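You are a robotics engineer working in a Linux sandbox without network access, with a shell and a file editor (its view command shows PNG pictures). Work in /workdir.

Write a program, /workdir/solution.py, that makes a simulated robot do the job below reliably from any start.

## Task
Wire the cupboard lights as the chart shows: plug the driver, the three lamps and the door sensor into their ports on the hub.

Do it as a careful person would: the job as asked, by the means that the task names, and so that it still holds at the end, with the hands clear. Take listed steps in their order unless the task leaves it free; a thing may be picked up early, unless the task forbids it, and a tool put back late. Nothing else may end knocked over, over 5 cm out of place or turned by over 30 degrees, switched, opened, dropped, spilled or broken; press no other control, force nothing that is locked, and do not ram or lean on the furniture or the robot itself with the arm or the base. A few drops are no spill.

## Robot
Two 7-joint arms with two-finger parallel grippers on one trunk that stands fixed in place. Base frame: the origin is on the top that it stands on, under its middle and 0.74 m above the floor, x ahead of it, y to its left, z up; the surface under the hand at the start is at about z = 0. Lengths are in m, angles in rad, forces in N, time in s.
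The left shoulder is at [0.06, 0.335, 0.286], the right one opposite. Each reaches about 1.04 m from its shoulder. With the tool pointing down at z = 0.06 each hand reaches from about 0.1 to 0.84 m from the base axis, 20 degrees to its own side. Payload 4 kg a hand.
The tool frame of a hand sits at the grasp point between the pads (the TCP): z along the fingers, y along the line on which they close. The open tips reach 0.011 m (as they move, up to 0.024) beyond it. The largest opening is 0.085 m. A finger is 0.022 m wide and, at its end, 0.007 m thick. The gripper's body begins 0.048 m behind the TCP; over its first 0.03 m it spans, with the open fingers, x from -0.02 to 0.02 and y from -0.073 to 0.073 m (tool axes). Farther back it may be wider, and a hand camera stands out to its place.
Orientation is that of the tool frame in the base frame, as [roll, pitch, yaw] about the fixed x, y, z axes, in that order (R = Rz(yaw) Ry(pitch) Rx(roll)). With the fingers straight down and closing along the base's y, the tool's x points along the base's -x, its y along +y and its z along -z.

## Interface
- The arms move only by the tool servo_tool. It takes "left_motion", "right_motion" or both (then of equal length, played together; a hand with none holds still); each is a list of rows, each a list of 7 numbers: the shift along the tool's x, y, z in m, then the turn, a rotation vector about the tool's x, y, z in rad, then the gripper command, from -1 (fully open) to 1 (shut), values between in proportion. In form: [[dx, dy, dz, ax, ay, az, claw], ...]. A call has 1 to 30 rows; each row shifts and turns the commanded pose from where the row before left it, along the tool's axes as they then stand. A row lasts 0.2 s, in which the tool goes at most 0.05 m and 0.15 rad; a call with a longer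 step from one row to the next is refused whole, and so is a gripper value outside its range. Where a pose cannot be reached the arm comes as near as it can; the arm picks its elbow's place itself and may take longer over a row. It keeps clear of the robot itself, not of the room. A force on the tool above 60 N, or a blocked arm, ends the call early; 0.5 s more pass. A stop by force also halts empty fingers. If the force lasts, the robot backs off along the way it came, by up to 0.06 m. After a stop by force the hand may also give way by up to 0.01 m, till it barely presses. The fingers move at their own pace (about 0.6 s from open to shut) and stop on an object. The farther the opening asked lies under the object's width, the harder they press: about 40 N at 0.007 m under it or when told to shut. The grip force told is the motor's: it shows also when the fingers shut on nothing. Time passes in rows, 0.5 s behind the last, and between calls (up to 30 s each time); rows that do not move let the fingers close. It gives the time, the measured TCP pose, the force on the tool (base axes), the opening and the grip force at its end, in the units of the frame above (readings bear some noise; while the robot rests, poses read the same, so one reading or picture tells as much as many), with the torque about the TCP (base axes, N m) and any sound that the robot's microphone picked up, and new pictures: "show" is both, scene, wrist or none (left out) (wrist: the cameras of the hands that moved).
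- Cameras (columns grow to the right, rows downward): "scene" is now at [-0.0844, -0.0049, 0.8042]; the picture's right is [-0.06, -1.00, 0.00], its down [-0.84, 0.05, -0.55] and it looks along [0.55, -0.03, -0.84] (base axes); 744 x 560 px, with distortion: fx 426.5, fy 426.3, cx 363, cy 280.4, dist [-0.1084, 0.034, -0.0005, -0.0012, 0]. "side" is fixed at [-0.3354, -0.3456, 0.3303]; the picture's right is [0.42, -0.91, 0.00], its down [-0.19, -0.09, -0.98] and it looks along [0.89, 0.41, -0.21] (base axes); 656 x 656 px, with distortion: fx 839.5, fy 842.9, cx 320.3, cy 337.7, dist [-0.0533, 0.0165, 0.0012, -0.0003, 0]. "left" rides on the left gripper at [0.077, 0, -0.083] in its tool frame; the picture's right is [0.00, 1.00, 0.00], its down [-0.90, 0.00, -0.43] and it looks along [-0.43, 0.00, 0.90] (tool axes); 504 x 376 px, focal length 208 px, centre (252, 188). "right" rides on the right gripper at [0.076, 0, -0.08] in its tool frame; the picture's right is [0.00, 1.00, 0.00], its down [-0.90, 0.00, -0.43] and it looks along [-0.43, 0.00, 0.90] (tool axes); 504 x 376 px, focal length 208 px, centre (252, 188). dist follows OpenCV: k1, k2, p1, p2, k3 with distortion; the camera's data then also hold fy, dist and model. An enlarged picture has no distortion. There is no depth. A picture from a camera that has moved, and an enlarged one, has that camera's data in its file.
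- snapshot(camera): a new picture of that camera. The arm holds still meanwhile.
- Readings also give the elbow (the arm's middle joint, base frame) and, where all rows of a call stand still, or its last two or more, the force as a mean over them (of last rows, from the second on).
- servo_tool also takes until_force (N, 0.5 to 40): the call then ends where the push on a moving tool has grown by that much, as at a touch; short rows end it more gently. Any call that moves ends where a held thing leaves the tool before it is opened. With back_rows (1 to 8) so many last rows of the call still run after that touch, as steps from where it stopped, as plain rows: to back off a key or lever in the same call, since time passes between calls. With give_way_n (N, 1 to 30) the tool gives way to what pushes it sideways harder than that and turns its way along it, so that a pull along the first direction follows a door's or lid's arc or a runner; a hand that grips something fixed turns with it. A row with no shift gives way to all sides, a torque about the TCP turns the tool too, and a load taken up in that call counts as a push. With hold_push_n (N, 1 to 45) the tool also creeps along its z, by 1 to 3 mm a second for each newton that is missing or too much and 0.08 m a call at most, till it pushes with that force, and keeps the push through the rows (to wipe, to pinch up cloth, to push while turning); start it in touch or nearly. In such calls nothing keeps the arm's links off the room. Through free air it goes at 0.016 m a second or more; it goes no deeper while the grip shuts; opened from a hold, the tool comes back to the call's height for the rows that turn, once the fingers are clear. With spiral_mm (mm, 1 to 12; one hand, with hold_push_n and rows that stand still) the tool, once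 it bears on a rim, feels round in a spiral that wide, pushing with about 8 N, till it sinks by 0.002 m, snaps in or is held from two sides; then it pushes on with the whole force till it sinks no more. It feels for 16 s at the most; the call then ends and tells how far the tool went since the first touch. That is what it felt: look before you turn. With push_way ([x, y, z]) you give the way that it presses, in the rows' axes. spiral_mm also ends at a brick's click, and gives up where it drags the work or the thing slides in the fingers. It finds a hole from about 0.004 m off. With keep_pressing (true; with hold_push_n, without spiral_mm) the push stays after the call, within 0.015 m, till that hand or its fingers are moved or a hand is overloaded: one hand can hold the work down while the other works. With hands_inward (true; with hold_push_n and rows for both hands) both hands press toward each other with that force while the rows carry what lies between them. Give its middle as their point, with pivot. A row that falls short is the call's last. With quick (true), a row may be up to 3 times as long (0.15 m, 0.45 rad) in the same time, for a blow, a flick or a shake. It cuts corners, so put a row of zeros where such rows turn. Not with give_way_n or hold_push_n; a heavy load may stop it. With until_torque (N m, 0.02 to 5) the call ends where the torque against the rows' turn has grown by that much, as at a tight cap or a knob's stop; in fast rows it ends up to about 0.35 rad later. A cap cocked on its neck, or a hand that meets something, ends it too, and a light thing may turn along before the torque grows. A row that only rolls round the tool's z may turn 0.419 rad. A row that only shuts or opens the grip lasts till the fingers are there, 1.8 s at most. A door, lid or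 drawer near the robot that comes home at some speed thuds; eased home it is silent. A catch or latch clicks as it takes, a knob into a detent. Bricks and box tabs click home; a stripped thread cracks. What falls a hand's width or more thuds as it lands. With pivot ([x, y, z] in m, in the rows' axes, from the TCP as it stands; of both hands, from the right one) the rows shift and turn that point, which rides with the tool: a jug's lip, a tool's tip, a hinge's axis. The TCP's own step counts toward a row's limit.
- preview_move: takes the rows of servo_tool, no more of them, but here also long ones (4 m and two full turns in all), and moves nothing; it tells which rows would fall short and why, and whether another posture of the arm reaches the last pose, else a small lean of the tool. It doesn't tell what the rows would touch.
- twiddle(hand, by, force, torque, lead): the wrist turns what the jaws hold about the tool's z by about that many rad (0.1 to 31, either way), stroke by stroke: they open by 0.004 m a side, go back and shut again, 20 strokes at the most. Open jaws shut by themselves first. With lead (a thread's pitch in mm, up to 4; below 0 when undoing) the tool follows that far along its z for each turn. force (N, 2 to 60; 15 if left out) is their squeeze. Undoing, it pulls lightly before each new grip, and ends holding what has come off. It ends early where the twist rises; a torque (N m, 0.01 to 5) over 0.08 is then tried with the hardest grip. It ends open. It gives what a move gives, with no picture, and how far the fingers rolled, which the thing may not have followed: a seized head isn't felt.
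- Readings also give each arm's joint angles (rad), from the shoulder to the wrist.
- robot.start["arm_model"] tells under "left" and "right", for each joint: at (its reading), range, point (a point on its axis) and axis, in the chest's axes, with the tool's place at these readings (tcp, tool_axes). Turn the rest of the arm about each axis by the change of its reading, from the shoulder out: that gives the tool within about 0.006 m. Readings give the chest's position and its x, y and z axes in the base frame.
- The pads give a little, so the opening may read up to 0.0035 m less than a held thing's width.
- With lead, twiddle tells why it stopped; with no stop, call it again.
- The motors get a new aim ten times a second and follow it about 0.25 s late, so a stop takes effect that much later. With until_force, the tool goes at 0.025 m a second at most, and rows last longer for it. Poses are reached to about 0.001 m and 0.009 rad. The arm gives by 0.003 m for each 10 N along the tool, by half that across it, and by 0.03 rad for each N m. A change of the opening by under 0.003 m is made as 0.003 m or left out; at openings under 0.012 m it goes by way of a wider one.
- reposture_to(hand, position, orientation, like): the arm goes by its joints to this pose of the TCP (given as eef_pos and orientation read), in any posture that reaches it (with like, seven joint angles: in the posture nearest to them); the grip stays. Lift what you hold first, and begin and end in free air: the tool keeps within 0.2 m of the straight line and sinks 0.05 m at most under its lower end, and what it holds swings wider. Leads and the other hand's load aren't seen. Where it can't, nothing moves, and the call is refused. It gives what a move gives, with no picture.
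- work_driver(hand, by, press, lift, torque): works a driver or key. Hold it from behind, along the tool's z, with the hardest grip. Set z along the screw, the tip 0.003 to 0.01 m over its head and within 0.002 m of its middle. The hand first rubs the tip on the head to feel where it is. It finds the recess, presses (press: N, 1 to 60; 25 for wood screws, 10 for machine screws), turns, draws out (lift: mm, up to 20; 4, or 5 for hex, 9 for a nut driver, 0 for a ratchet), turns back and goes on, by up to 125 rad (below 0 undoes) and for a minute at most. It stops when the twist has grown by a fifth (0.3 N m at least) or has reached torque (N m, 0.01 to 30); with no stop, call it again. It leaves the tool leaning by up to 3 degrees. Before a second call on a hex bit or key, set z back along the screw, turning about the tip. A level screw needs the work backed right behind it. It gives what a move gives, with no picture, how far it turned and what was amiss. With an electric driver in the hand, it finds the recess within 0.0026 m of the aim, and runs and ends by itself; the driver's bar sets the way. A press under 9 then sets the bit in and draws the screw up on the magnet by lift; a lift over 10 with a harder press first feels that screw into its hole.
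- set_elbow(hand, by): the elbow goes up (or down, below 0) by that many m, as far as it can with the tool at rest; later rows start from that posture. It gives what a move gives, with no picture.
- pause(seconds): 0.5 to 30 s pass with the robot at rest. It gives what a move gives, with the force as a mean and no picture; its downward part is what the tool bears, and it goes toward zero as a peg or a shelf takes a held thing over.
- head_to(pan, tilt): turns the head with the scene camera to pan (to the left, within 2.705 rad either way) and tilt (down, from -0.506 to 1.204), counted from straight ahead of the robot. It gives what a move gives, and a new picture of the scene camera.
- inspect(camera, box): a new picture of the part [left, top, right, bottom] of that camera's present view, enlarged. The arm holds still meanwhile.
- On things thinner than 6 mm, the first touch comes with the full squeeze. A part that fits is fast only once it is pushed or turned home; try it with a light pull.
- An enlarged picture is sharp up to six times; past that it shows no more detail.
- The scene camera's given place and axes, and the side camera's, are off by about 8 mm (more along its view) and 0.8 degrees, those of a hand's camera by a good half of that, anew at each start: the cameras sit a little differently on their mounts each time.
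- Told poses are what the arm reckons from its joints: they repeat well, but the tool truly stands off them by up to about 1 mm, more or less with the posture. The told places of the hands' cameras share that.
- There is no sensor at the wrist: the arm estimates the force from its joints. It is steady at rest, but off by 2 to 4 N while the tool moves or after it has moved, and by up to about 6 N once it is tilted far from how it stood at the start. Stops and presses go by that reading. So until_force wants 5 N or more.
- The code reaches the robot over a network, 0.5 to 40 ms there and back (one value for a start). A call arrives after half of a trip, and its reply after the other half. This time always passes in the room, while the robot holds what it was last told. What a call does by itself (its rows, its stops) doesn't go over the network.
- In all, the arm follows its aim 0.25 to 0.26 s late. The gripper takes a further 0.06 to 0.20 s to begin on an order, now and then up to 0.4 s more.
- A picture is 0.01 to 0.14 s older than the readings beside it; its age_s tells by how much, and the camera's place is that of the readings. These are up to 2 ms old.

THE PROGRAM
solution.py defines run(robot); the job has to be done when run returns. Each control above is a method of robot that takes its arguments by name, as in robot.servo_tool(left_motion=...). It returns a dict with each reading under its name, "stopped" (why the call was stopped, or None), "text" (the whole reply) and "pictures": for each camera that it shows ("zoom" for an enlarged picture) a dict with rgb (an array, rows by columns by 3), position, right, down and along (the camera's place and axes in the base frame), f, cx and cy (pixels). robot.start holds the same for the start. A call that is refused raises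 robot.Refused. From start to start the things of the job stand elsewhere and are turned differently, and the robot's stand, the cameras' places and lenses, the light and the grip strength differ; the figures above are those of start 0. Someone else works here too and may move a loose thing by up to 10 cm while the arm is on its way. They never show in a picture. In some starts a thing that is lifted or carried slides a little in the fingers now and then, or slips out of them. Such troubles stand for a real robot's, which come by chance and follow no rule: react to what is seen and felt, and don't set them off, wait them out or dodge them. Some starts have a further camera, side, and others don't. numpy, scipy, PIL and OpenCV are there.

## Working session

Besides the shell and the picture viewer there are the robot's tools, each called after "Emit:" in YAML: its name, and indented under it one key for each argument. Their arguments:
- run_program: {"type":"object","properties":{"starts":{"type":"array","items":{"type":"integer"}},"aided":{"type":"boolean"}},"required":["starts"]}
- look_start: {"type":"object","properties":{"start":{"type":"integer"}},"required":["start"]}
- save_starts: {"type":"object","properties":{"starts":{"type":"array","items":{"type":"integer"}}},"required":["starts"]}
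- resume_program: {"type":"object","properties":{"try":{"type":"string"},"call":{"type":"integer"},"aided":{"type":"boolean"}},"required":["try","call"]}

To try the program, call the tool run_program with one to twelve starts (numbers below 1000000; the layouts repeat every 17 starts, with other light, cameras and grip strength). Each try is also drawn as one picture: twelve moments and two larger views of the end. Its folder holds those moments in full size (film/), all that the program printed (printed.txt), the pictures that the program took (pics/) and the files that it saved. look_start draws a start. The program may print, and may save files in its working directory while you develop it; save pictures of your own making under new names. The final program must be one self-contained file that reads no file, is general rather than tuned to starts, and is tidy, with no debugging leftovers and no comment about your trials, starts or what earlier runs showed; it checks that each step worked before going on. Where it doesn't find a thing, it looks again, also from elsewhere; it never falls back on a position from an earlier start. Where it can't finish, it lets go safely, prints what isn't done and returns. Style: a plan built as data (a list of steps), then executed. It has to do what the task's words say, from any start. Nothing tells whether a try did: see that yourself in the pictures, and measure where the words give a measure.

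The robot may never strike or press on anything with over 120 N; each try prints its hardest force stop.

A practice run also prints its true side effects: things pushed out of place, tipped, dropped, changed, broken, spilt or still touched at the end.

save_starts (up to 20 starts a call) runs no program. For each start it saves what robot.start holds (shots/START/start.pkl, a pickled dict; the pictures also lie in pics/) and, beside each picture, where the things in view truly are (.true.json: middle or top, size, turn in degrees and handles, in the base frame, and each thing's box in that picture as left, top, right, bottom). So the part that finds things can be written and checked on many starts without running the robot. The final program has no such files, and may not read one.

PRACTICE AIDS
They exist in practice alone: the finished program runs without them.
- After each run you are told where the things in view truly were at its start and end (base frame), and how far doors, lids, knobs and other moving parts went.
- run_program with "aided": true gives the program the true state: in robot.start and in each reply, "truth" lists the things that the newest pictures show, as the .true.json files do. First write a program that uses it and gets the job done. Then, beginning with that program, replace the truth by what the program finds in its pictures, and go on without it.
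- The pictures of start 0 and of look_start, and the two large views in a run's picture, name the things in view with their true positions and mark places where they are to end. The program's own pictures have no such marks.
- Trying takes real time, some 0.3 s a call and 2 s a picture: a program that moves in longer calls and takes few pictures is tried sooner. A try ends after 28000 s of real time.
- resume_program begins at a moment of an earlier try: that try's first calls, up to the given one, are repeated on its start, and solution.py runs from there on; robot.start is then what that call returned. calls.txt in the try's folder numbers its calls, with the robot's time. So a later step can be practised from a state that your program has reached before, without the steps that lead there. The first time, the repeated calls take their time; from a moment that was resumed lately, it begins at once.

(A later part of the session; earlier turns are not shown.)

```bash
cd /workdir && cmp solution.py solution_v5_final.py && echo identical && python3 -m py_compile solution.py && echo compiles && wc -l solution.py && grep -nE "open\(|pickle|imwrite|\.save\(|truth" solution.py; ls -d runs/* | tail -14
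```

```text
identical
compiles
1221 solution.py
runs/040_start6811
runs/040_start6814
runs/041_start85000
runs/041_start85001
runs/041_start85002
runs/041_start85003
runs/041_start85005
runs/041_start85007
runs/041_start85009
runs/041_start85010
runs/041_start85012
runs/041_start85013
runs/041_start85015
runs/041_start85016
```

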